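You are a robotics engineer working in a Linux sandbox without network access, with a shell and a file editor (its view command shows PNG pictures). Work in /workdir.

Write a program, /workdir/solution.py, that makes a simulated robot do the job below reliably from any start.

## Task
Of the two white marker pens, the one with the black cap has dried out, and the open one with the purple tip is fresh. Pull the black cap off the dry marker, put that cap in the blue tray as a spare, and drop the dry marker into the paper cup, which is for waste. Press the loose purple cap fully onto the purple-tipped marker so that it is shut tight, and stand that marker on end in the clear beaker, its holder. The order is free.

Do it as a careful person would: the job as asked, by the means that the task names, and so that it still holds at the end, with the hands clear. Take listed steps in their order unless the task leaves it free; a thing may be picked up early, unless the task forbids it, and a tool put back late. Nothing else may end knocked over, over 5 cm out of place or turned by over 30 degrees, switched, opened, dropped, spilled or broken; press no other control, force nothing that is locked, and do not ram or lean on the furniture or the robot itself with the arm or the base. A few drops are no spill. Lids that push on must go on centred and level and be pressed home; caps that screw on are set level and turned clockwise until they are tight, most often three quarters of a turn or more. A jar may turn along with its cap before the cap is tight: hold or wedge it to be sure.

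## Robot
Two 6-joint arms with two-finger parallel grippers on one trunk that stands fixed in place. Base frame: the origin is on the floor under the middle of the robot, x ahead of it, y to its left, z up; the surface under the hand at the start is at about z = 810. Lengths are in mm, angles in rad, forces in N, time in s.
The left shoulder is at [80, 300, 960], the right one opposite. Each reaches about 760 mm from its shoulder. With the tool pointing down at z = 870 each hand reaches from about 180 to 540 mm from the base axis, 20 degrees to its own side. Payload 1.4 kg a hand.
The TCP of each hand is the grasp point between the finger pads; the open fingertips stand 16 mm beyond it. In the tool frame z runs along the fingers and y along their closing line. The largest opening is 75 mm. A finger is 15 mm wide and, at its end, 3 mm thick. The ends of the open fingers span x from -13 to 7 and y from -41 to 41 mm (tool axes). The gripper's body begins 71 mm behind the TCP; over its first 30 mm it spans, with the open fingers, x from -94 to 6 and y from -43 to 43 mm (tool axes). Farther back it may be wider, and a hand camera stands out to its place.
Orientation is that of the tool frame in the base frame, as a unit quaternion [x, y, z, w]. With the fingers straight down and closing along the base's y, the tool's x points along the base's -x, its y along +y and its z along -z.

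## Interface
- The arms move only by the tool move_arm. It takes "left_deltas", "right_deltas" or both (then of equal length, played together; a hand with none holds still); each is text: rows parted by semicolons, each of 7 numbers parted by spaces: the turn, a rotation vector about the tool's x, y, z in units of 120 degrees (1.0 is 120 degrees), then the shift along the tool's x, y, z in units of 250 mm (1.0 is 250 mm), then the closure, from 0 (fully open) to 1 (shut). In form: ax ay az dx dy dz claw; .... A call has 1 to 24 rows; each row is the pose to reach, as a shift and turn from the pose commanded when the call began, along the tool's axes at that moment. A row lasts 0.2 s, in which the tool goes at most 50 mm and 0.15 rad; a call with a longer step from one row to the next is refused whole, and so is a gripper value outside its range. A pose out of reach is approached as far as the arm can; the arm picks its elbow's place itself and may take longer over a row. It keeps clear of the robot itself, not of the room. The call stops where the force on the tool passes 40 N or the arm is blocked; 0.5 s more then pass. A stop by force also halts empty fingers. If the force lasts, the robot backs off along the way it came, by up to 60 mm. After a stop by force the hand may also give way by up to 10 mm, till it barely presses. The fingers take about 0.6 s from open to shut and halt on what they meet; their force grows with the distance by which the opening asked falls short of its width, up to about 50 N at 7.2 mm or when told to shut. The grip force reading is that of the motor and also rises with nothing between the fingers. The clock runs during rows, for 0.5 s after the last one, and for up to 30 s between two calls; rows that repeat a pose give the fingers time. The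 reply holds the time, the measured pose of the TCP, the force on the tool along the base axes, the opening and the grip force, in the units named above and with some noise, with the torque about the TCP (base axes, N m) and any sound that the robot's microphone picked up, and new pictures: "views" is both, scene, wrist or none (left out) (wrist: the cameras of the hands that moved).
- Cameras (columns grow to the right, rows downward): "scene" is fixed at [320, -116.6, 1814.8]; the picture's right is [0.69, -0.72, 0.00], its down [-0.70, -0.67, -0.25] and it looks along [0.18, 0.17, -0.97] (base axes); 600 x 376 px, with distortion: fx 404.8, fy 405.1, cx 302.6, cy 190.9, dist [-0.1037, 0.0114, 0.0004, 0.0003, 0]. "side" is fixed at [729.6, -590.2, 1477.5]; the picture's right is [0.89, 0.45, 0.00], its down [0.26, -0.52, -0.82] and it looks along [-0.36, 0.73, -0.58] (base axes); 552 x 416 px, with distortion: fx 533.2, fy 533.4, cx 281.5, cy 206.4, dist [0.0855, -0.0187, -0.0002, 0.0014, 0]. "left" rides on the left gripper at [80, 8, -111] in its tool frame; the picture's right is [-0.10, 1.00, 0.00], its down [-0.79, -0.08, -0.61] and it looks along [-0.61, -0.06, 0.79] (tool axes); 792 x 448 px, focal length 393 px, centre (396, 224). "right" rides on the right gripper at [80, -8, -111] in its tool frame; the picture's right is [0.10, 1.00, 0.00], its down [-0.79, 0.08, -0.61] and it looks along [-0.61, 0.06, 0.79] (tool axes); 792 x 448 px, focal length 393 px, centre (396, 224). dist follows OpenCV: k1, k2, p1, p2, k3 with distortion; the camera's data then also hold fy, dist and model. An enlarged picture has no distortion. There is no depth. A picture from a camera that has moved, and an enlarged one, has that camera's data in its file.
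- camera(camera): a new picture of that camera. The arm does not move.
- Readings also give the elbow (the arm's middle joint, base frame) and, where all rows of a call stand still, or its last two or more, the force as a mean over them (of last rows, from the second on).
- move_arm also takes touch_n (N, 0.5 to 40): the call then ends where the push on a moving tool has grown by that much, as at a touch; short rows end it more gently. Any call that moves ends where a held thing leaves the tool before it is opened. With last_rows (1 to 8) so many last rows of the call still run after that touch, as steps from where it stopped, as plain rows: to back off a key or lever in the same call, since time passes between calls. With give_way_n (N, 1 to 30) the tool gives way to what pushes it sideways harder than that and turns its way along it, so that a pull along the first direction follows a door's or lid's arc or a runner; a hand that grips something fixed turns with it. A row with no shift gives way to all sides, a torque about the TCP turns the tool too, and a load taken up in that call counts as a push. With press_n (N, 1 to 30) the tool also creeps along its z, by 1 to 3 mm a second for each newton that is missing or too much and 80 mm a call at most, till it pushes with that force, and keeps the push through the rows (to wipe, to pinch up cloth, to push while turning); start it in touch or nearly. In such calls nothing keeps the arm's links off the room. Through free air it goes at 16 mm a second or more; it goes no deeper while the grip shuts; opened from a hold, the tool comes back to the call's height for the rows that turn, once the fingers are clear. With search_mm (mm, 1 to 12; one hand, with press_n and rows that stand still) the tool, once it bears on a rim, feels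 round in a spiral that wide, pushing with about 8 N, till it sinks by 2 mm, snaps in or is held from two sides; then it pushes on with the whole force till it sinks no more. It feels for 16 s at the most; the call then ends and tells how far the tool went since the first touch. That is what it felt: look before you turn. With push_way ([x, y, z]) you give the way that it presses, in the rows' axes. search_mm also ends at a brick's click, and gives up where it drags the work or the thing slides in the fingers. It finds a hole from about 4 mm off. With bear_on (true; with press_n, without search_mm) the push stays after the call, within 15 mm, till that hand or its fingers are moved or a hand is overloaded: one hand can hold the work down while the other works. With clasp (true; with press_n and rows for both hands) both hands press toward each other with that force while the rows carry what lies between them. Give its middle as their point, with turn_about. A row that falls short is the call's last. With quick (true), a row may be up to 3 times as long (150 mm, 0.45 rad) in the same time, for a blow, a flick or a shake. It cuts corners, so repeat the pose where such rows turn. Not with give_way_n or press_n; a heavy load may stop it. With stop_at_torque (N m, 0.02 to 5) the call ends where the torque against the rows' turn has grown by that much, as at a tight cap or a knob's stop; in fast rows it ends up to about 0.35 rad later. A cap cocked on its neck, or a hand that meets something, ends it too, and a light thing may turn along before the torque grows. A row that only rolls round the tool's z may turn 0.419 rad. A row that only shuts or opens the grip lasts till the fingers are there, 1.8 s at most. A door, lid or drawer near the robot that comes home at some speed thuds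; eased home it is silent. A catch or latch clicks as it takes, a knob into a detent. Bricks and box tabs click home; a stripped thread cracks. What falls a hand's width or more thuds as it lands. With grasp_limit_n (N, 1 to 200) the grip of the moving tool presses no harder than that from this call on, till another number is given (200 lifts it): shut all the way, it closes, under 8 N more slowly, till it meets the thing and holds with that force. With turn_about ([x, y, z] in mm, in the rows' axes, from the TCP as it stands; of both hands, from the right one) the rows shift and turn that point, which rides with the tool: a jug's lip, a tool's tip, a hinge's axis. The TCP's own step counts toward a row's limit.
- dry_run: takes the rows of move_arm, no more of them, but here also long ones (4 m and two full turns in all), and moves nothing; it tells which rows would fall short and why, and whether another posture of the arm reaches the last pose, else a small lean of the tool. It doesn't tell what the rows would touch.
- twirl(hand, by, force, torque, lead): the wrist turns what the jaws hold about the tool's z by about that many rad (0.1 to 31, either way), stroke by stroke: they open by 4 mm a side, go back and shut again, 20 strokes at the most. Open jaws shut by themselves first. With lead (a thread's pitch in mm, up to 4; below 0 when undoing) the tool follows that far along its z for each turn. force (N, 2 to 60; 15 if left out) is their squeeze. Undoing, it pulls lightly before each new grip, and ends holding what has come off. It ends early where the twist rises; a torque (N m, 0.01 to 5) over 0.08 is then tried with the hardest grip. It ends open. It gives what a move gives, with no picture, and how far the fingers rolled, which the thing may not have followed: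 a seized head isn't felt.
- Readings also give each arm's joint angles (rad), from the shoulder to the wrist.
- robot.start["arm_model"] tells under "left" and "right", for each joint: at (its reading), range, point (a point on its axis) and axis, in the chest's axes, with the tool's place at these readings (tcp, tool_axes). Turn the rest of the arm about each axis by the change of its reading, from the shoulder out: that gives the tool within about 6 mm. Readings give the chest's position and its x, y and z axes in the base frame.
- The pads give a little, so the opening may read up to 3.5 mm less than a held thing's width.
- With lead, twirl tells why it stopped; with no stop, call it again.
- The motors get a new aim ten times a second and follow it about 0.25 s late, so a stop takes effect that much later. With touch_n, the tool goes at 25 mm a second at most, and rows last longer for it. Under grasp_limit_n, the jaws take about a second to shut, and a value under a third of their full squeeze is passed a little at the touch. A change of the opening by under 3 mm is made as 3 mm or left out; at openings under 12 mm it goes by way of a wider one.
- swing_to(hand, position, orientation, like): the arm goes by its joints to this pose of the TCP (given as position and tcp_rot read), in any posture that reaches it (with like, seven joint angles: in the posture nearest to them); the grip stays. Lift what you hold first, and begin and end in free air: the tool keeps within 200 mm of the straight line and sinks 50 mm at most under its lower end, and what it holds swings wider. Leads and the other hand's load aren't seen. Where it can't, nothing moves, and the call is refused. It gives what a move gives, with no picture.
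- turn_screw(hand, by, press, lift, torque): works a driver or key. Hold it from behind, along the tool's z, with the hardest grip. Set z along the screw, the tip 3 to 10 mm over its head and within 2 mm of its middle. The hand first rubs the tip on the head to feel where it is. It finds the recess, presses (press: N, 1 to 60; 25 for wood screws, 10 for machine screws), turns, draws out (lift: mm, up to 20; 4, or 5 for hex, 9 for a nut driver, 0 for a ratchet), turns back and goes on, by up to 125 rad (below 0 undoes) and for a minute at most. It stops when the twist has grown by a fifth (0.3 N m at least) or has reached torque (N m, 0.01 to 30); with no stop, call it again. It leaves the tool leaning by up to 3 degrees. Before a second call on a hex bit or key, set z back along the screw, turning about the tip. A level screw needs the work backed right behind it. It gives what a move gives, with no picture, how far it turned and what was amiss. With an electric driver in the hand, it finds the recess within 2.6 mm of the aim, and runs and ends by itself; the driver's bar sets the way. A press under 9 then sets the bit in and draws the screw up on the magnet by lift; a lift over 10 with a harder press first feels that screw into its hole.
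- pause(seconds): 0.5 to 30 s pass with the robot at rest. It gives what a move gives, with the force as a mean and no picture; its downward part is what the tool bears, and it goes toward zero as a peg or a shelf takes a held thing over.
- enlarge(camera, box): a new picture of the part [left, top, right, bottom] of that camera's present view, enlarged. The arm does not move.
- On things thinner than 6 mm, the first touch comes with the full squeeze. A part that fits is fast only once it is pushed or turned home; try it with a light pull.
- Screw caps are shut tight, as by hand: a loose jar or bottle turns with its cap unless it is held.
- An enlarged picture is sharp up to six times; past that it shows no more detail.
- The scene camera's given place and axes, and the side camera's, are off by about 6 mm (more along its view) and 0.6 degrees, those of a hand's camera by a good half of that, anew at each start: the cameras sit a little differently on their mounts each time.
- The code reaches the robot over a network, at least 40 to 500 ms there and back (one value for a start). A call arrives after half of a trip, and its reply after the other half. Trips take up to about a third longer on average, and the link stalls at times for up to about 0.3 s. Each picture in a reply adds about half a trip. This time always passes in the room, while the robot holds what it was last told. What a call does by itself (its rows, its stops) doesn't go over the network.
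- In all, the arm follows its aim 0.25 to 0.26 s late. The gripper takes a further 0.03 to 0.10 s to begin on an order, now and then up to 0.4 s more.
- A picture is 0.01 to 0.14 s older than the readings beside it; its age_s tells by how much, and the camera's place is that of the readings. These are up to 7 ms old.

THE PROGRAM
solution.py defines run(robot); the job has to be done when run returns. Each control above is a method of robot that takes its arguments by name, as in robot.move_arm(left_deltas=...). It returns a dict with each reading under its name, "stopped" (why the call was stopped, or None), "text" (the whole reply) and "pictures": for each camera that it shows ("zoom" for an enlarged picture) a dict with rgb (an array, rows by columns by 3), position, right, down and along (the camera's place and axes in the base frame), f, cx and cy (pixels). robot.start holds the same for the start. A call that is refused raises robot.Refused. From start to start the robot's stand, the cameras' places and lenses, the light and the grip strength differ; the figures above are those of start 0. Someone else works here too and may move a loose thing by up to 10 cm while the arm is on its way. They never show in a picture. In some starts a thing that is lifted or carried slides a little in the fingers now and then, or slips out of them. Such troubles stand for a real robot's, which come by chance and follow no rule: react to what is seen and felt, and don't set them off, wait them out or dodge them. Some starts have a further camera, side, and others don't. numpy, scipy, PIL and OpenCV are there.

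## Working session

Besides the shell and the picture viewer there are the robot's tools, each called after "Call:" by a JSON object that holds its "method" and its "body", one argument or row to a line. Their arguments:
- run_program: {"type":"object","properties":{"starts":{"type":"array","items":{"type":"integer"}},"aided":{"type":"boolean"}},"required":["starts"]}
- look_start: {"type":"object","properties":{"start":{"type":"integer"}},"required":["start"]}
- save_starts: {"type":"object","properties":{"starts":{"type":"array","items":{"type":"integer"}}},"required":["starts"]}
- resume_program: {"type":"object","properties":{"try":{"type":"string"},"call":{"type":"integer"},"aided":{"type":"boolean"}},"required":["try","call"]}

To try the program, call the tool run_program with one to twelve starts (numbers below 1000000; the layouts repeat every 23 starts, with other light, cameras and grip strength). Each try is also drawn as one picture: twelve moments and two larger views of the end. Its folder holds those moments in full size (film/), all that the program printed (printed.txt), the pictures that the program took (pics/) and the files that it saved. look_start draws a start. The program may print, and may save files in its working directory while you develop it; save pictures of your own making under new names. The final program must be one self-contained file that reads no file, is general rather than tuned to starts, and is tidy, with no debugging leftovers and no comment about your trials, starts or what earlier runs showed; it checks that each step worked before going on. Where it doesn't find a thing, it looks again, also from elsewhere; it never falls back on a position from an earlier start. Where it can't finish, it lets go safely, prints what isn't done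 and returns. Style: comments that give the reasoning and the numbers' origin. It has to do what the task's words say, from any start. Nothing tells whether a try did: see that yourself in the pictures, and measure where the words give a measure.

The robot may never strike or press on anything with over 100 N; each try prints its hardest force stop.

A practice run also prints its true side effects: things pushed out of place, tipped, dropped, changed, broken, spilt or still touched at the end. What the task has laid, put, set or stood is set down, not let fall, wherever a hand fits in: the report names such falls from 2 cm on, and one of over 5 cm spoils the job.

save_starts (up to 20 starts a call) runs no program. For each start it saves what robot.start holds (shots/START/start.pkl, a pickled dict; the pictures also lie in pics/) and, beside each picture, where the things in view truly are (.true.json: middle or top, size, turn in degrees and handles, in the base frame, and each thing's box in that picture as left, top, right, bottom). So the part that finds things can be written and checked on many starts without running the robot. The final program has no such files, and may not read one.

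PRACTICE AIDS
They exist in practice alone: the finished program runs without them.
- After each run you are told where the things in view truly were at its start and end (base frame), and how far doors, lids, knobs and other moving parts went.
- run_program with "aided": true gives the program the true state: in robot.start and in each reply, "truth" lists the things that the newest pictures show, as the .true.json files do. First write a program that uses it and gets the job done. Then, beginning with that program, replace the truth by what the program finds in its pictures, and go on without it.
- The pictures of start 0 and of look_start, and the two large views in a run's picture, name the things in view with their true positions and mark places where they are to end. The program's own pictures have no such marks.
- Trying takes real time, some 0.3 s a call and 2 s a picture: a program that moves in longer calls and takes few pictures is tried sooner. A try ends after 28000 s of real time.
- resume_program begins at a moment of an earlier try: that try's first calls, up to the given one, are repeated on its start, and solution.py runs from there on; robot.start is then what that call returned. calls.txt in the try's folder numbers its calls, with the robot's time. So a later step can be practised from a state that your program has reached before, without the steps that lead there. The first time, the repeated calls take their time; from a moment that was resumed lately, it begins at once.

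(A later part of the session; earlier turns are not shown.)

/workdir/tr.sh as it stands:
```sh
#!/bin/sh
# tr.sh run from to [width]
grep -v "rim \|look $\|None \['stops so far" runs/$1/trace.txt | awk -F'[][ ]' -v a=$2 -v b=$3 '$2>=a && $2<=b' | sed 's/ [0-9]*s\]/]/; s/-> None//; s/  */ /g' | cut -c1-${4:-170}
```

```bash
cd /workdir && ls && wc -l src/*.py && ./tr.sh 040_start100 40 135 220
```

```text
dev
ed.py
mk.sh
mont.py
pics
runs
shots
solution.py
src
src_v1
src_v2
src_v3
src_v4
src_v5
src_v6
start0
tr.sh
tr2.sh
trace.txt
v
   133 src/a_head.py
   283 src/b_vision.py
   149 src/c_survey.py
   161 src/d_world.py
   209 src/e_arm.py
   210 src/f_body.py
   142 src/fz_calibrate.py
   165 src/g_plan.py
   238 src/h_couple.py
   151 src/i_lookout.py
   578 src/j_job.py
  2419 total
[40] travel right T[ 269.3 -129.2 1066.8] z[ 0.81 0.34 -0.48] x[ 0.53 -0.77 0.35] off 3.7
[41] solve n=37 rms 0.72 max 2.2 [-0.6 -0. 0.3 -0.6 0.7 -1.6 -1.3 4.2 2.7] [ 0.2 0.3 0.8 3.8 -0.2 -2.2 20.8 -0.4 2.5] fit#29
[41] solve n=38 rms 0.74 max 2.2 [-0.6 -0. 0.3 -0.6 0.8 -1.6 -1.3 4.4 2.8] [ 0.3 0.4 0.8 3.7 -0.2 -2.2 20.6 -1. 3.1] fit#29
[43] travel right T[ 315.9 -135.8 1022.7] z[-0.12 0.62 -0.78] x[-0.66 0.54 0.53] off 2.8
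[44] solve n=41 rms 0.71 max 2.2 [-0.7 -0.1 0.3 -0.6 0.8 -1.6 -1.4 5. 2.7] [ 0.4 0.5 0.8 3.7 -0.2 -2. 20.8 -2. 4.1] fit#32
[44] solve n=42 rms 0.71 max 2.2 [-0.7 -0.1 0.3 -0.7 0.8 -1.6 -1.4 5. 2.9] [ 0.4 0.4 0.8 3.7 -0.2 -2.1 20.8 -1.9 3.8] fit#32
[45] travel right T[ 200.8 -509.7 975. ] z[ 0.09 -0.15 -0.98] x[-0.49 0.85 -0.17] off 0.7
[45] stand_by left
[45] stand_by right
[48] edges_within [570. 112. 922.] -> 101 
[50] edges_within [ 511. -171. 940.] -> 157 
[50] find_tray -> [502. 439. 880.] [129. 92.] 
[53] /look cup:[570. 112. 922.] beaker:[ 511. -171. 940.] tray:[502. 439. 880.] [129. 92.] black marker:black marker+ [418.6 131.6 819. ] [-0.01 -1. -0. ] purple marker:purple marker [ 448.8 -120.2 819. ] [-0. -1. 0.] pu
[53] plan_grasps purple cap [408.8 71.6 810. ] [-0. -0. 1.] [1: right .. right] [1: 24 .. 24] -> [66: grasp(right turn 240 lean 30 s 22 o 42) .. grasp(right turn 315 lean 20 s 22 o 32)] 
[53] plan_grasps purple marker [ 448.8 -120.2 819. ] [-0. -1. 0.] [1: left .. left] [3: -68 .. -42] -> [12: grasp(left turn 180 lean 38 s -68 o 42) .. grasp(left turn 180 lean 45 s -42 o 32)] 
[53] pick purple cap [408.8 71.6 810. ] [-0. -0. 1.] grasp(right turn 240 lean 30 s 22 o 42)
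[53] stand_by left
[56] travel right T[404.8 64.6 895.4] z[ 0.25 0.43 -0.87] x[-0.43 -0.75 -0.5 ] off 1.6
[60] sight right purple cap [408.8 71.6 810. ] [-0. -0. 1.] -> purple cap [407.5 72.9 810. ] [-0. -0. 1.] fit#35
[64] sight right purple cap [407.5 72.9 810. ] [-0. -0. 1.] -> purple cap [409. 71.5 810. ] [-0. -0. 1.] fit#36
[68] grip right 0 16.8 [405.25 65.62 846.42]
[72] find_tray -> [501. 439. 880.] [129. 91.] 
[73] /look purple marker:purple marker [ 448.8 -120.2 819. ] [-0. -1. 0.] cup:[570. 112. 922.] beaker:[ 511. -171. 940.] tray:[501. 439. 880.] [129. 91.] black marker:black marker+ [418.8 131.7 819. ] [-0. -1. -0.] fit#3
[73] plan_grasps purple marker [ 448.8 -120.2 819. ] [-0. -1. 0.] [1: left .. left] [3: -68 .. -42] -> [12: grasp(left turn 180 lean 38 s -68 o 42) .. grasp(left turn 180 lean 45 s -42 o 32)] 
[73] pick purple marker [ 448.8 -120.2 819. ] [-0. -1. 0.] grasp(left turn 180 lean 38 s -68 o 42)
[73] stand_by right
[73] route n 12 from [410. 72. 892.] to [ 396. -194. 946.] xmin 396 zmax 946
[74] travel right T[ 390.5 -200. 960. ] z[ 0.34 0.36 -0.87] x[-0.59 -0.63 -0.5 ] off 1.8
[78] travel left T[448.8 -42.3 877.9] z[-0. -0.62 -0.79] x[ 0. 0.79 -0.62] off 2.5
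[81] /pick !! something has been moved near the purple marker
[81] PRINT Setback: something has been moved near the purple marker
[81] recover 
[82] stand_by left
[84] travel left T[178.6 512.9 975. ] z[ 0.09 0.15 -0.98] x[-0.49 -0.85 -0.17] off 2.5
[87] find_tray -> [501. 439. 880.] [129. 91.] 
[89] stand_by right
[89] route n 8 from [ 396. -194. 946.] to [ 392. -148. 874.] xmin 392 zmax 946
[90] travel right T[ 390.5 -150. 890. ] z[ 0.1 0.14 -0.98] x[-0.57 -0.8 -0.17] off 2.8
[92] find_tray -> [501. 439. 880.] [129. 91.] 
[96] peer [540. 140. 810.]
[96] plan_vantage left .. [1: [-0. -0. -1.] .. [-0. -0. -1.]] 480 -> T[ 440.7 164.9 1028. ] z[ 0.36 -0.14 -0.92] x[-0.93 -0.16 -0.33] 
[97] travel left T[ 440.7 164.9 1028. ] z[ 0.36 -0.14 -0.92] x[-0.93 -0.16 -0.33] off 5.4
[100] travel left T[178.6 512.9 975. ] z[ 0.09 0.15 -0.98] x[-0.49 -0.85 -0.17] off 2.3
[100] peer [380. 140. 810.]
[100] plan_vantage left .. [1: [-0. -0. -1.] .. [-0. -0. -1.]] 480 -> T[ 276.4 219.7 1044.9] z[ 0.29 -0.39 -0.87] x[-0.91 -0.38 -0.14] 
[101] travel left T[ 276.4 219.7 1044.9] z[ 0.29 -0.39 -0.87] x[-0.91 -0.38 -0.14] off 1.4
[103] travel left T[178.6 512.9 975. ] z[ 0.09 0.15 -0.98] x[-0.49 -0.85 -0.17] off 2.4
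[103] peer [ 540. -140. 810.]
[103] plan_vantage left .. [1: [-0. -0. -1.] .. [-0. -0. -1.]] 480 -> T[ 347.3 54.5 1193.1] z[ 0.62 -0.31 -0.72] x[0.69 0.65 0.32] 
[105] travel left T[ 347.3 54.5 1193.1] z[ 0.62 -0.31 -0.72] x[0.69 0.65 0.32] off 3.4
[108] travel left T[178.6 512.9 975. ] z[ 0.09 0.15 -0.98] x[-0.49 -0.85 -0.17] off 2.1
[108] peer [ 380. -140. 810.]
[108] plan_vantage left .. [1: [-0. -0. -1.] .. [-0. -0. -1.]] 480 -> T[ 229. 121.9 1155.8] z[ 0.17 -0.74 -0.65] x[-0.73 -0.54 0.42] 
[109] travel left T[ 229. 121.9 1155.8] z[ 0.17 -0.74 -0.65] x[-0.73 -0.54 0.42] off 2.5
[111] travel left T[178.6 512.9 975. ] z[ 0.09 0.15 -0.98] x[-0.49 -0.85 -0.17] off 1.1
[111] peer [540. 420. 810.]
[111] plan_vantage left .. [1: [-0. -0. -1.] .. [-0. -0. -1.]] 480 -> T[ 370.4 338.9 1097.8] z[ 0.37 0.32 -0.87] x[-0.93 0.22 -0.31] 
[112] travel left T[ 370.4 338.9 1097.8] z[ 0.37 0.32 -0.87] x[-0.93 0.22 -0.31] off 2.0
[115] travel left T[178.6 512.9 975. ] z[ 0.09 0.15 -0.98] x[-0.49 -0.85 -0.17] off 0.3
[115] peer [380. 420. 810.]
[115] plan_vantage left .. [1: [-0. -0. -1.] .. [-0. -0. -1.]] 480 -> T[ 283.9 390.9 1054.3] z[ 0.28 0.1 -0.96] x[-0.93 -0.2 -0.29] 
[116] travel left T[ 283.9 390.9 1054.3] z[ 0.28 0.1 -0.96] x[-0.93 -0.2 -0.29] off 1.5
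[119] travel left T[178.6 512.9 975. ] z[ 0.09 0.15 -0.98] x[-0.49 -0.85 -0.17] off 0.7
[119] peer [ 540. -420. 810.]
[119] plan_vantage left .. [1: [-0. -0. -1.] .. [-0. -0. -1.]] 480 
[119] peer [ 380. -420. 810.]
[119] plan_vantage left .. [1: [-0. -0. -1.] .. [-0. -0. -1.]] 480 
[119] /look beaker:[ 512. -170. 940.] purple marker:purple marker [ 448.9 -120.2 819. ] [ 0. -1. 0.] tray:[501. 439. 880.] [129. 91.] black marker:black marker+ [418.7 131.7 819. ] [-0.01 -1. -0. ] fit#41
[119] plan_grasps purple marker [ 448.9 -120.2 819. ] [ 0. -1. 0.] [1: left .. left] [3: -68 .. -42] -> [12: grasp(left turn 180 lean 38 s -68 o 42) .. grasp(left turn 180 lean 45 s -42 o 32)] 
[119] pick purple marker [ 448.9 -120.2 819. ] [ 0. -1. 0.] grasp(left turn 180 lean 38 s -68 o 42)
[119] stand_by right
[119] route n 10 from [ 392. -148. 874.] to [ 396. -194. 946.] xmin 392 zmax 946
[120] travel right T[ 390.5 -200. 960. ] z[ 0.34 0.36 -0.87] x[-0.59 -0.63 -0.5 ] off 1.4
[122] travel left T[448.8 -42.3 877.9] z[ 0. -0.62 -0.79] x[-0. 0.79 -0.62] off 0.9
[125] /pick !! something has been moved near the purple marker
[125] PRINT Setback: something has been moved near the purple marker
[125] recover 
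[128] find_tray -> [501. 439. 880.] [129. 91.] 
[128] /look purple marker:purple marker [ 448.9 -120.2 819. ] [ 0. -1. 0.] black marker:black marker+ [418.7 131.7 819. ] [-0.01 -1. -0. ] beaker:[ 512. -170. 940.] tray:[501. 439. 880.] [129. 91.] fit#41
[128] put_aside right
[128] plan_laying right purple cap [10.7 -0. 34.6] [-0.5 0. -0.87] [14: [415.46 10. 810. ] .. [ 455.46 -120. 810. ]] 810.00 -> [8: T[408.5 14. 845.4] z[ 0.43 -0.25 -0.87] x[-0.75 0.43 -0.5 ] .. T[420.7 7. 847.4] z[-0.32 
[128] plan_grasps purple cap [415.5 10. 810. ] [0. 0. 1.] [1: left .. left] [1: 24 .. 24] -> [72: grasp(left turn 75 lean 30 s 22 o 42) .. grasp(left turn 60 lean 40 s 22 o 32)] 
[128] plan_grasps purple cap [415.5 10. 810. ] [0. 0. 1.] [1: right .. right] [1: 24 .. 24] -> [72: grasp(right turn 150 lean 30 s 22 o 42) .. grasp(right turn 315 lean 40 s 22 o 32)] 
[128] plan_grasps purple cap [415.5 10. 810. ] [0. 0. 1.] [1: left .. left] [1: 24 .. 24] -> [72: grasp(left turn 75 lean 30 s 22 o 42) .. grasp(left turn 60 lean 40 s 22 o 32)] 
[128] plan_grasps purple cap [415.5 10. 810. ] [0. 0. 1.] [1: right .. right] [1: 24 .. 24] -> [72: grasp(right turn 150 lean 30 s 22 o 42) .. grasp(right turn 315 lean 40 s 22 o 32)] 
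[128] plan_grasps purple cap [415.5 10. 810. ] [0. 0. 1.] [1: left .. left] [1: 24 .. 24] -> [72: grasp(left turn 75 lean 30 s 22 o 42) .. grasp(left turn 60 lean 40 s 22 o 32)] 
[128] plan_grasps purple cap [415.5 10. 810. ] [0. 0. 1.] [1: right .. right] [1: 24 .. 24] -> [72: grasp(right turn 150 lean 30 s 22 o 42) .. grasp(right turn 315 lean 40 s 22 o 32)] 
[128] plan_grasps purple cap [415.5 7. 810. ] [0. 0. 1.] [1: left .. left] [1: 24 .. 24] -> [72: grasp(left turn 75 lean 30 s 22 o 42) .. grasp(left turn 60 lean 40 s 22 o 32)] 
[128] plan_grasps purple cap [415.5 7. 810. ] [0. 0. 1.] [1: right .. right] [1: 24 .. 24] -> [68: grasp(right turn 150 lean 30 s 22 o 42) .. grasp(right turn 315 lean 30 s 22 o 32)] 
[128] plan_grasps purple cap [415.5 10. 810. ] [0. 0. 1.] [1: left .. left] [1: 24 .. 24] -> [72: grasp(left turn 75 lean 30 s 22 o 42) .. grasp(left turn 60 lean 40 s 22 o 32)] 
[128] plan_grasps purple cap [415.5 10. 810. ] [0. 0. 1.] [1: right .. right] [1: 24 .. 24] -> [72: grasp(right turn 150 lean 30 s 22 o 42) .. grasp(right turn 315 lean 40 s 22 o 32)] 
[128] plan_grasps purple cap [414. 12.6 810. ] [0. 0. 1.] [1: left .. left] [1: 24 .. 24] -> [74: grasp(left turn 75 lean 30 s 22 o 42) .. grasp(left turn 60 lean 40 s 22 o 32)] 
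[128] plan_grasps purple cap [414. 12.6 810. ] [0. 0. 1.] [1: right .. right] [1: 24 .. 24] -> [74: grasp(right turn 150 lean 30 s 22 o 42) .. grasp(right turn 315 lean 40 s 22 o 32)] 
[128] plan_grasps purple cap [415.5 50. 810. ] [0. 0. 1.] [1: left .. left] [1: 24 .. 24] -> [76: grasp(left turn 75 lean 30 s 22 o 42) .. grasp(left turn 240 lean 30 s 22 o 32)] 
[128] plan_grasps purple cap [415.5 50. 810. ] [0. 0. 1.] [1: right .. right] [1: 24 .. 24] -> [72: grasp(right turn 225 lean 30 s 22 o 42) .. grasp(right turn 135 lean 20 s 22 o 32)] 
[128] plan_grasps purple cap [418. 8.5 810. ] [0. 0. 1.] [1: left .. left] [1: 24 .. 24] -> [72: grasp(left turn 75 lean 30 s 22 o 42) .. grasp(left turn 60 lean 40 s 22 o 32)] 
[128] plan_grasps purple cap [418. 8.5 810. ] [0. 0. 1.] [1: right .. right] [1: 24 .. 24] -> [68: grasp(right turn 150 lean 30 s 22 o 42) .. grasp(right turn 315 lean 30 s 22 o 32)] 
[128] stand_by left
[130] travel left T[178.6 512.9 975. ] z[ 0.09 0.15 -0.98] x[-0.49 -0.85 -0.17] off 1.3
[130] route n 33 from [ 396. -194. 946.] to [415. 10. 882.] xmin 396 zmax 946
[132] travel right T[408.5 14. 895.4] z[ 0.43 -0.25 -0.87] x[-0.75 0.43 -0.5 ] off 1.8
```

```bash
cd /workdir && cat src/j_job.py
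```

```text
# ---------------------------------------------------------------- the steps

class Hands:
    """The steps that the job is made of. Each checks its result and raises a Setback if that is wanting."""

    BY_CAP, BY_BARREL = [24], [-68, -55, -42]     # places along a marker's axis

    def __init__(self, robot):
        self.world = World()
        self.body = Body(robot, self.world)
        self.lookout = Lookout(self.body)
        self.middle = None                        # a place on the desk that both arms reach
        self.ready = set()                        # names of the things that only have to be taken home

    # ---- getting out of the way

    def rise(self, arm):
        """Go straight up, over the tallest thing if the wrist allows it."""
        for height in np.arange(975, arm.command[2, 3] + 10, -20):
            T = shifted(arm.command, (height - arm.command[2, 3]) * UP)
            if arm.chain.margin(T) > 0.03 and separation(self.body.solid(arm, T), self.body.solid(self.body.other(arm))) > 20:
                return self.body.glide({arm: T})
        return None

    def park(self, arm):
        """Swing an arm out to its side, where it hides nothing on the desk from above."""
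        out = heading(arm.side * deg(60))
        goal = pose(leaning(-out, deg(10)), np.r_[(arm.chain.foot + 240 * out)[:2], 975])
        if apart(arm.pose, goal)[0] > 40:
            self.body.travel(arm, goal, tolerance=40)

    def park_free_arms(self):
        for arm in self.body.arms:
            if not arm.held:
                self.park(arm)

    def stand_by(self, arm, needed):
        """Leave the needed space to the other arm. What is held stays low and well over the desk, in case it slips out."""
        if not arm.held:
            return self.park(arm)
        if separation(self.body.solid(arm), needed) > 70:
            return None
        options = []
        for x, y, z, turn, lean in itertools.product((-25, 15, 55), (150, 200, 250, 300, 350), (890, 925, 960),
                                                     (-1, -0.5, 0, 0.5, 1), (10, 30, 50)):
            place = np.array([self.middle[0] + x, arm.side * y, z])
            T = pose(leaning(rot(turn * UP) @ (arm.chain.foot - place), deg(lean)), place)
            if arm.chain.margin(T) > 0.15:
                balls = self.body.solid(arm, T)
                room = self.world.clearance(balls)
                if room > 25:
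                    options.append((min(room, separation(balls, needed) - 30, 40) + (x - z) / 6 - 8 * apart(arm.pose, T)[1], T))
        if not options:
            raise Setback(f'no place for the {arm.name} arm to wait')
        return self.body.travel(arm, max(options, key=lambda option: option[0])[1], tolerance=8)

    def back_off(self, arm, distance, directions):
        """Go straight by the one of the directions that leaves most room."""
        def merit(direction):
            T = shifted(arm.command, distance * direction)
            return min(arm.chain.margin(T), 0.06) * 1000 + min(self.world.clearance(arm.balls(T)), 25)

        self.body.shift(arm, distance * max(map(unit, directions), key=merit), step=15)

    def let_go(self, arm, directions):
        self.body.release(arm)
        self.back_off(arm, 55, directions)

    # ---- single things

    def grasps_for(self, item, arm):
        """The grasps that suit what is to be done with a thing next, best first."""
        if item.name in self.ready:               # a marker by either end, so that the other reaches into the vessel
            return plan_grasps(self.body, item, [arm], [-76, 28 if item.capped else -20])
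        if item.capped:
            return plan_grasps(self.body, item, [arm], self.BY_CAP, fit_to_meet)
        return plan_grasps(self.body, item, [arm], self.BY_BARREL, fit_to_meet, ignore=['purple cap'])     # taken before it

    def pick(self, item, grasp):
        body, arm = self.body, grasp.arm
        above = shifted(grasp.pose(item), HOVER * UP)
        self.stand_by(body.other(arm), joined(arm.balls(above), arm.balls(grasp.pose(item))))
        arm.opening = grasp.opening
        body.travel(arm, above)
        self.lookout.survey(VESSELS, 'scene', body.picture('scene'))
        if not all(name in self.world.things for name in VESSELS) or grasp.room(self.world, item) < 3:
            raise Setback(f'something has been moved near the {item.name}')
        try:
            for height in (25, 0):
                item = self.lookout.sight(arm, item)
                goal = grasp.pose(item)
                body.reach({arm: shifted(goal, (height or 8 * (not item.standing)) * UP)}, tolerance=2)
            if not item.standing:
                body.lower(arm, 15)
                if arm.pose[2, 3] > goal[2, 3] + 9:
                    raise Setback(f'the fingers landed on the {item.name}')
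            body.seize(arm, grasp.held(item))
        except Setback:
            body.misses[grasp[:4]] += 1
            raise
        finally:
            self.world.things.pop(item.name)
            body.shift(arm, (above[2, 3] + 10 - arm.command[2, 3]) * UP, step=15)
        body.check_grips()

    def lay_down(self, arm, goal, height):
        """Lower the hand from over goal until the thing or a finger touches, and let go."""
        self.body.reach({arm: shifted(goal, 12 * UP)}, tolerance=4)
        self.body.lower(arm, 22)
        self.body.check_grips()
        self.body.release(arm)
        self.body.shift(arm, height * UP, step=15)

    def put_aside(self, arm):
        """Lay what a hand holds on a free part of the desk that both arms reach."""
        places = [self.middle + [x, y, 0] for y in (0, 40, -40, 80, -80, 130, -130) for x in (0, 40)]
        goals = plan_laying(self.body, arm, arm.held, places, DESK)
        other = self.body.other(arm)
        if not goals:
            if not (arm.held.barrel and arm.held.by_cap) or other.held:
                raise Setback(f'no place to lay the {arm.held.name}')
            self.take_barrel(arm, 1)              # held end on, it can't be laid flat
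            return self.hand_over(arm, other)

        def laid(T):
            item = arm.carried(T)
            axis = UP if item.standing else flat(item.rod.axis)
            return item.placed(Rod(np.r_[item.rod.point[:2], DESK + RADIUS * (not item.standing)], axis))

        # It should come to lie so that either hand has a few ways to take it again.
        goal = max(goals, key=lambda T: sum(len(self.grasps_for(laid(T), taker)[:4]) for taker in self.body.arms))
        item = laid(goal)
        self.stand_by(other, arm.balls(goal))
        self.body.travel(arm, shifted(goal, HOVER * UP))
        self.lay_down(arm, goal, HOVER + 10)
        self.world.things[item.name] = item
        return self.park(arm)

    def plan_delivery(self, arm, held):
        """The poses by which a hand brings a thing into its home, from over it to down in it, or None."""
        home = HOMES[held.name]
        if home != 'tray':
            return plan_insertion(self.body, arm, held, home)
        tray = self.world.things[home]
        towards = flat(arm.chain.foot - tray.centre)
        goals = plan_laying(self.body, arm, held, [tray.centre + d * towards for d in (0, 20, 40)], DESK + FLOORS[home], home)
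        return [shifted(goals[0], 95 * UP), goals[0]] if goals else None

    def watch(self, arm, T, needed):
        """Post the other hand so that it sees from the side what this one will hold at T; tells whether that worked."""
        body, other, item = self.body, self.body.other(arm), arm.carried(T)
        skyward = np.linspace(item.centre, body.overhead['position'], 20), np.zeros(20)       # the sight from above stays free
        marks = np.vstack([item.marks() + 30 * side * np.cross(item.rod.axis, T[:3, 1]) for side in (-1, 1)])
        vantage = plan_vantage(body, other, marks, [T[:3, 1], -T[:3, 1]], 330, joined(needed, body.solid(arm), skyward))
        if vantage is not None:
            body.travel(other, vantage, tolerance=20)
        return vantage is not None

    def locate_held(self, arm):
        """See from the side, with the other hand's camera, whether a marker has slid or turned between the pads."""
        item, (centres, radii) = arm.carried(), self.body.blockers()
        view = self.body.close_up(self.body.other(arm).name, item.centre, 200)
        fit = fit_rod(view, item.shape, item.rod, Doubt(28, arm.pose[:3, 1], 6, 0.02, 0.4), (centres, radii + 4))
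        seen = item.placed(fit.rod.moved(inverse(arm.pose)))
        # Up to about 12 mm are put down to what is left of the two arms' errors.
        if fit.quality > CLEAR and np.linalg.norm(far_end(seen).point - far_end(arm.held).point) > 12:
            arm.held = seen

    def confirm(self, arm, name):
        """Make sure that a vessel still stands where it did, drawing the hand aside if that hides it."""
        vessel = self.world.things[name]
        if self.lookout.hidden(vessel.marks()).mean() > 0.25:
            for T in (shifted(arm.pose, d * heading(a)) for d in (50, 90, 130, 170) for a in np.arange(8) * np.pi / 4):
                if (arm.chain.margin(T) > 0.1 and self.lookout.hidden(vessel.marks(), balls=self.body.solid(arm, T)).mean() < 0.2
                        and self.world.clearance(self.body.solid(arm, T)) > 20):
                    self.body.travel(arm, T, tolerance=20)
                    break
        seen = next(self.lookout.vessels('scene', name, self.body.picture('scene')), None)
        self.world.enter(name, seen)
        if not seen or np.linalg.norm(seen.centre - vessel.centre) > 14:
            raise Setback(f'the {name} is no longer where it was')

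    def deliver(self, arm, path):
        """Bring what a hand holds into its home, and let go of it there."""
        body, home = self.body, HOMES[arm.held.name]
        other, needed = body.other(arm), joined(body.solid(arm, path[0]), body.solid(arm, path[-1]))
        watched = arm.held.barrel and not other.held and self.watch(arm, path[0], needed)
        if not watched:
            self.stand_by(other, needed)
        body.travel(arm, path[0])
        if home == 'tray':
            if not all(map(self.lookout.tray_unmoved, ('scene', arm.name))):
                del self.world.things[home]
                raise Setback('the tray is no longer where it was')
            return self.lay_down(arm, path[-1], 100)
        if watched:
            self.locate_held(arm)
        self.confirm(arm, home)
        path = plan_insertion(body, arm, arm.held, home, path[0])
        if path is None:
            raise Setback(f'no way into the {home}')
        body.travel(arm, path[0])
        for first in range(1, len(path), 4):
            part = path[first:first + 4]
            body.play({arm: [body.corrected(arm, between(A, B, t)) for A, B in zip(path[first - 1:], part) for t in (0.5, 1)]})
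            body.settle({arm: part[-1]}, 4)
        body.lower(arm, 35 if home == 'beaker' else 6)
        body.check_grips()
        back = -arm.pose[:3, 2]
        return self.let_go(arm, [UP + back, UP, back])

    # ---- marker and cap together

    def hand_over(self, giver, keeper):
        """Leave a capped marker that both hands hold to one of them."""
        keeper.held = keeper.held._replace(barrel=True, capped=True)
        self.let_go(giver, [-giver.pose[:3, 2]])

    def untangle(self, coupling):
        """After a setback between the two hands: part them, and find out what each has got."""
        pen, cap = coupling.pen, coupling.cap
        if pen.held and cap.held:
            if not coupling.part():
                self.hand_over(pen, cap)
            return
        for arm in (pen, cap):
            if not arm.held:
                self.let_go(arm, [-arm.pose[:3, 2]])
        for arm, shape in ((pen, lambda colour: cap_shape(colour)), (cap, lambda colour: marker_shape(colour, True)[:1])):
            if arm.held and self.lookout.carries(arm, shape(arm.held.colour)):
                arm.held = arm.held._replace(barrel=True, capped=True)

    def bring_together(self, pen_arm, cap_arm):
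        """Hold an open marker and its cap on one line, some way apart."""
        poses = plan_meeting(self.body, pen_arm, pen_arm.held, cap_arm, cap_arm.held, self.middle, 1)
        if poses is None:
            self.put_aside(pen_arm)
            raise Setback('the hands have no place to meet')
        start = shifted(poses[pen_arm], -55 * cap_arm.carried(poses[cap_arm]).rod.axis)
        self.stand_by(cap_arm, self.body.solid(pen_arm, start))
        self.body.travel(pen_arm, start)
        self.body.travel(cap_arm, poses[cap_arm])
        return Coupling(self.body, pen_arm, cap_arm)

    def take_barrel(self, cap_arm, sense):
        """With the free hand, take the barrel of a marker that hangs by its cap."""
        body, pen_arm = self.body, self.body.other(cap_arm)
        whole = cap_arm.held
        cap = whole._replace(barrel=False)
        for slant in np.radians([60, 45, 75, 30]):
            axis = np.array([math.sin(slant), 0, math.cos(slant)])
            pen = whole._replace(rod=Rod([-3, 0, 2] + (BARREL - 18) * axis, axis), capped=False)
            if slant == deg(30) or self.plan_delivery(pen_arm, pen):
                poses = plan_meeting(body, pen_arm, pen, cap_arm, cap, self.middle, sense)
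                if poses:
                    break
        else:
            raise Setback('the hands have no place to meet')
        self.park(pen_arm)
        body.travel(cap_arm, poses[cap_arm])
        line, closing = cap_arm.carried().rod, poses[pen_arm][:3, 1]
        pen_arm.opening = 50
        body.travel(pen_arm, hand_for(pen.rod, line.shifted(-50 * line.axis), closing))
        barrel = [Part('white', -BARREL, -10, RADIUS, (-1,), ())]
        try:
            for distance in (25, 0):
                view = body.close_up(pen_arm.name, line.at(-55), 150)
                fit = fit_rod(view, barrel, line, Doubt(20, None, 6, 0.03, 0.11), body.blockers())
                if fit.quality < CLEAR:
                    raise Setback(f'the barrel of the {whole.name} is not where it should be')
                line = fit.rod
                body.reach({pen_arm: hand_for(pen.rod, line.shifted(-distance * line.axis), closing)}, tolerance=2)
            body.check_grips()
            body.seize(pen_arm, pen)
        except Setback:
            self.let_go(pen_arm, [-line.axis])
            raise
        cap_arm.held = cap
        return Coupling(body, pen_arm, cap_arm)

    def shut(self, coupling, joined_already):
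        """Put the cap on, press it home, and leave the marker to a hand that can take it to the beaker."""
        try:
            if joined_already:
                coupling.pen.believe(coupling.line)
            else:
                coupling.measure()
                if not any(coupling.enter(turn) for turn in np.arange(4) * 2.4):
                    raise Setback('the neck did not go into the cap')
            force = coupling.press()
            snapped = 'snap' in self.body.heard
            if not (snapped or force >= 25) or not coupling.holds():
                raise Setback('the purple cap did not go home')
            coupling.press(min(force, 25))        # in case the trial pull has eased it
        except Setback:
            self.untangle(coupling)
            raise
        self.ready.add('purple marker')
        whole = coupling.pen.held._replace(capped=True)
        if self.plan_delivery(coupling.cap, whole.placed(coupling.cap.held.rod)):
            self.hand_over(coupling.pen, coupling.cap)
        else:
            self.hand_over(coupling.cap, coupling.pen)

    def uncap(self, coupling):
        pen = coupling.pen.held
        coupling.pen.believe(coupling.line)       # the two arms' readings disagree by some mm
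        try:
            if not coupling.pull():
                raise Setback('the black cap did not come off')
        except Setback:
            self.untangle(coupling)
            raise
        coupling.pen.held = pen


# ---------------------------------------------------------------- what to do next

class Job(Hands):
    """Looks, takes the step that is due, and looks again, so that a setback only costs a round."""

    ROUNDS = 40                                   # nine are needed when all goes well
    PATIENCE = 8                                  # setbacks in a row after which the job is given up

    def __init__(self, robot):
        super().__init__(robot)
        self.delivered = set()                    # names of the things that have been let go of in their homes
        self.done = set()                         # of those that have been seen there
        self.lost = set()                         # of the things that a whole search has not found
        self.streak = 0                           # setbacks since the last step that worked

    def holder(self, name):
        return next((arm for arm in self.body.arms if arm.held and arm.held.name == name), None)

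    def known(self, name):
        return self.holder(name).held if self.holder(name) else self.world.things.get(name)

    def wanted(self):
        """The things that should be found on the desk."""
        names = ['cup', 'beaker', 'tray', 'black marker', 'purple marker']
        for colour in ('black', 'purple'):
            marker = self.known(colour + ' marker')
            if marker and not marker.capped or colour + ' cap' in self.ready:
                names.append(colour + ' cap')
        return [name for name in names if name not in self.done and not self.holder(name)]

    def missing(self):
        return {name for name in self.wanted() if name not in self.world.things}

    def survey(self, camera='scene'):
        """The containers bound the search for the markers, and how these are found tells which loose caps there are."""
        pic = self.body.picture(camera)

        def at_home(names):
            return {name for name in names if self.lookout.occupied(HOMES[name], camera, pic)}

        self.lookout.survey([*VESSELS, 'tray'], camera, pic)
        self.done |= at_home(self.delivered - self.done)
        for kind in ('marker', 'cap'):
            self.lookout.survey([name for name in self.wanted() if name.endswith(kind)], camera, pic)
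        self.done |= at_home(self.missing() & self.ready - self.delivered)       # it may have slipped out just there

    def survey_past(self, arms):
        """Survey from above with these arms out of the way."""
        for arm in arms:
            if not arm.held and arm.pose[0, 3] > 250:
                self.attempt(self.rise, arm)
            self.attempt(self.stand_by, arm, self.body.solid(arm))
        self.survey()

    def peer(self, place):
        """Survey a patch of the desk, a little larger than the tray, with the camera of a free hand."""
        body, patch = self.body, np.array(list(itertools.product((-100, 0, 100), (-140, 0, 140), (DESK, DESK + TRAY_HEIGHT))))
        arm = min((arm for arm in body.arms if not arm.held), key=lambda arm: np.linalg.norm(arm.chain.foot - place))
        for _ in range(3):
            vantage = plan_vantage(body, arm, patch + [*place[:2], 0], [-UP], 480, body.solid(body.other(arm)))
            if vantage is None:
                break
            body.travel(arm, vantage, tolerance=20)
            self.survey(arm.name)
            if 'tray' in self.world.things or self.lookout.glimpse is None:
                break
            place = self.lookout.glimpse.centre   # a part of the tray shows, so the rest is near
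        self.park(arm)

    def searches(self):
        """Ever wider searches, each as an action and its argument."""
        free, loaded = ([arm for arm in self.body.arms if bool(arm.held) == busy] for busy in (False, True))
        yield self.survey_past, free
        if free and 'black cap' in self.missing() and 'tray' in self.world.things:    # which may be outside the overhead picture
            yield self.peer, self.world.things['tray'].centre
        if loaded:
            yield self.survey_past, loaded
        if 'side' in self.body.cameras and self.missing() != {'tray'}:                # too flat a view to outline a box
            yield self.survey, 'side'
        # Patches all over the arms' reach; the outer ones first if the overhead picture leaves them out.
        places = [np.array([x, y, DESK]) for y in (140, -140, 420, -420) for x in (540, 380)]
        for place in sorted(places * bool(free), key=lambda place: bool(in_picture(self.body.overhead, place, 40))):
            yield self.peer, place

    def look(self):
        """Bring the world up to date, and search for what is missing."""
        if self.missing() <= self.lost:
            self.survey()
        for action, argument in self.searches():
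            if self.missing() <= self.lost:
                break
            self.attempt(action, argument)
        self.lost = self.missing()
        items = [thing.centre[0] for thing in self.world.things.values() if isinstance(thing, Item)]
        if items and self.middle is None:
            self.middle = np.array([np.mean(items) - 10, 10, DESK])

    def calibrate(self):
        self.lost = {'tray'}                      # it is no landmark, so a search for it can wait
        self.look()
        calibration = Calibration(self.body)
        for arm in self.body.arms:
            self.attempt(calibration.examine, arm)
            self.park(arm)
        # All places are now measured anew, and are good to about 10 mm.
        self.world.clear()
        self.lookout, self.middle, self.lost, self.body.room = Lookout(self.body), None, set(), 20.0

    def by_distance(self, name):
        return sorted(self.body.arms, key=lambda arm: np.linalg.norm(arm.chain.foot - self.world.things[name].centre))

    def relocate(self, item):
        """Move a thing that cannot be taken in a useful way to where it can."""
        grasps = plan_grasps(self.body, item, self.body.arms, self.BY_BARREL + [-80, -28, -12] + self.BY_CAP * item.capped, least=3)
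        if not grasps:
            raise Setback(f'no way to take the {item.name}')
        self.pick(item, grasps[0])
        self.put_aside(grasps[0].arm)

    def take_home(self, name):
        """A thing that is ready: into its home with it."""
        arm = self.holder(name)
        if arm:
            path = self.plan_delivery(arm, arm.held)
            if path is None:
                return self.put_aside(arm)        # for the other arm, or for a better grasp
            self.deliver(arm, path)
            self.delivered.add(name)
            return self.park_free_arms()
        self.delivered.discard(name)
        item = self.world.things[name]
        for arm in self.by_distance(HOMES[name]):
            for grasp in self.grasps_for(item, arm):
                if self.plan_delivery(arm, grasp.held(item)):
                    return self.pick(item, grasp)
        return self.relocate(item)

    def by_its_cap(self, name):
        """The hand that holds a capped marker by its cap; if there is none yet, takes a step towards that."""
        arm = self.holder(name)
        if arm and fit_to_meet(arm.held):
            return arm
        if arm:
            return self.put_aside(arm)
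        item = self.world.things[name]
        for arm in self.by_distance('tray' if item.colour == 'black' else 'beaker'):
            for grasp in self.grasps_for(item, arm):
                return self.pick(item, grasp)
        return self.relocate(item)

    def cap_fresh_marker(self):
        """Get the cap into one hand and the marker into the other, then join them."""
        things, stuck = self.world.things, []
        for arm in self.body.arms:
            if arm.held and not fit_to_meet(arm.held):
                return self.put_aside(arm)
        if self.holder('purple cap') and self.holder('purple marker'):
            return self.shut(self.bring_together(self.holder('purple marker'), self.holder('purple cap')), False)
        for cap_arm in self.by_distance('beaker'):
            roles = {'purple cap': cap_arm, 'purple marker': self.body.other(cap_arm)}
            if all(self.holder(name) in (None, arm) for name, arm in roles.items()):
                plans = {name: self.grasps_for(things[name], arm) for name, arm in roles.items() if not self.holder(name)}
                if all(plans.values()):
                    name = next(iter(plans))
                    return self.pick(things[name], plans[name][0])
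                stuck += [name for name in plans if not plans[name]]
        for arm in self.body.arms:
            if arm.held:
                return self.put_aside(arm)
        return self.relocate(things[stuck[self.body.random.integers(len(stuck))]])

    def secure_fresh_cap(self):
        """A cap that is on its marker, but is not known to be home, is pressed home."""
        arm = self.by_its_cap('purple marker')
        if arm:
            self.shut(self.take_barrel(arm, 1), True)

    def uncap_dry_marker(self):
        arm = self.by_its_cap('black marker')
        if arm:
            self.uncap(self.take_barrel(arm, -1))

    def choices(self):
        """The steps that could be taken now, the most obvious first."""
        things, fresh, dry = self.world.things, self.known('purple marker'), self.known('black marker')
        if fresh and not fresh.capped:
            self.ready.discard('purple marker')
        if dry and dry.capped and 'black cap' not in self.done:
            self.ready -= {'black marker', 'black cap'}
        elif dry or self.holder('black cap'):
            self.ready |= {'black marker', 'black cap'}
        held = [arm.held for arm in self.body.arms if arm.held]
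        for item in held or [thing for thing in things.values() if isinstance(thing, Item)]:
            if item.name in self.ready and HOMES[item.name] in things:
                yield functools.partial(self.take_home, item.name)
        colours = {item.colour for item in held} or {'purple', 'black'}
        if fresh and 'purple' in colours and 'beaker' in things and 'purple marker' not in self.ready:
            if fresh.capped:
                yield self.secure_fresh_cap
            elif self.known('purple cap'):
                yield self.cap_fresh_marker
        if dry and 'black' in colours and 'cup' in things and 'tray' in things and 'black marker' not in self.ready:
            yield self.uncap_dry_marker
        for item in held:
            yield functools.partial(self.put_aside, self.holder(item.name))

    def recover(self):
        """After a setback: forget what has slipped out, and get clear of whatever a hand may touch."""
        for arm in self.body.arms:
            if arm.held and arm.gap < 11:
                arm.held = None
            if apart(arm.pose, arm.command)[0] > 15:
                self.body.resync(arm)
            if self.world.clearance(self.body.solid(arm)) < 10:
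                self.rise(arm)

    def attempt(self, action, *arguments):
        try:
            action(*arguments)
        except Setback as setback:
            print('Setback:', setback)
            return False
        return True

    def advance(self):
        self.look()
        if self.done == set(HOMES):               # see that it all still holds, now that the hands are clear
            self.done.clear()
            self.look()
        choices = list(self.choices())
        if choices:                               # a step that has failed twice in a row gives way to the next
            choices[self.streak // 2 % len(choices)]()
        elif self.done != set(HOMES):
            self.lost.clear()
            self.lookout.mirages.clear()
            self.streak += 2                      # whole searches are not worth as many repeats
            raise Setback('not found: ' + ', '.join(self.missing()))

    def work(self):
        for arm in self.body.arms:
            self.attempt(self.rise, arm)
            self.attempt(self.park, arm)
        self.attempt(self.calibrate)
        for _ in range(self.ROUNDS):
            if self.done == set(HOMES) or self.streak >= self.PATIENCE:
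                break
            self.streak = 0 if self.attempt(self.advance) else self.streak + 1
            if self.streak:
                self.attempt(self.recover)
        for arm in self.body.arms:
            if arm.held and not self.attempt(self.put_aside, arm):
                self.attempt(self.body.lower, arm, 200)
                self.attempt(self.let_go, arm, [UP])
            self.attempt(self.park, arm)
        for name, home in HOMES.items():
            print(f'The {name} is in the {home}.' if name in self.done else f'NOT DONE: the {name} is not seen in the {home}.')


def run(robot):
    Job(robot).work()
```

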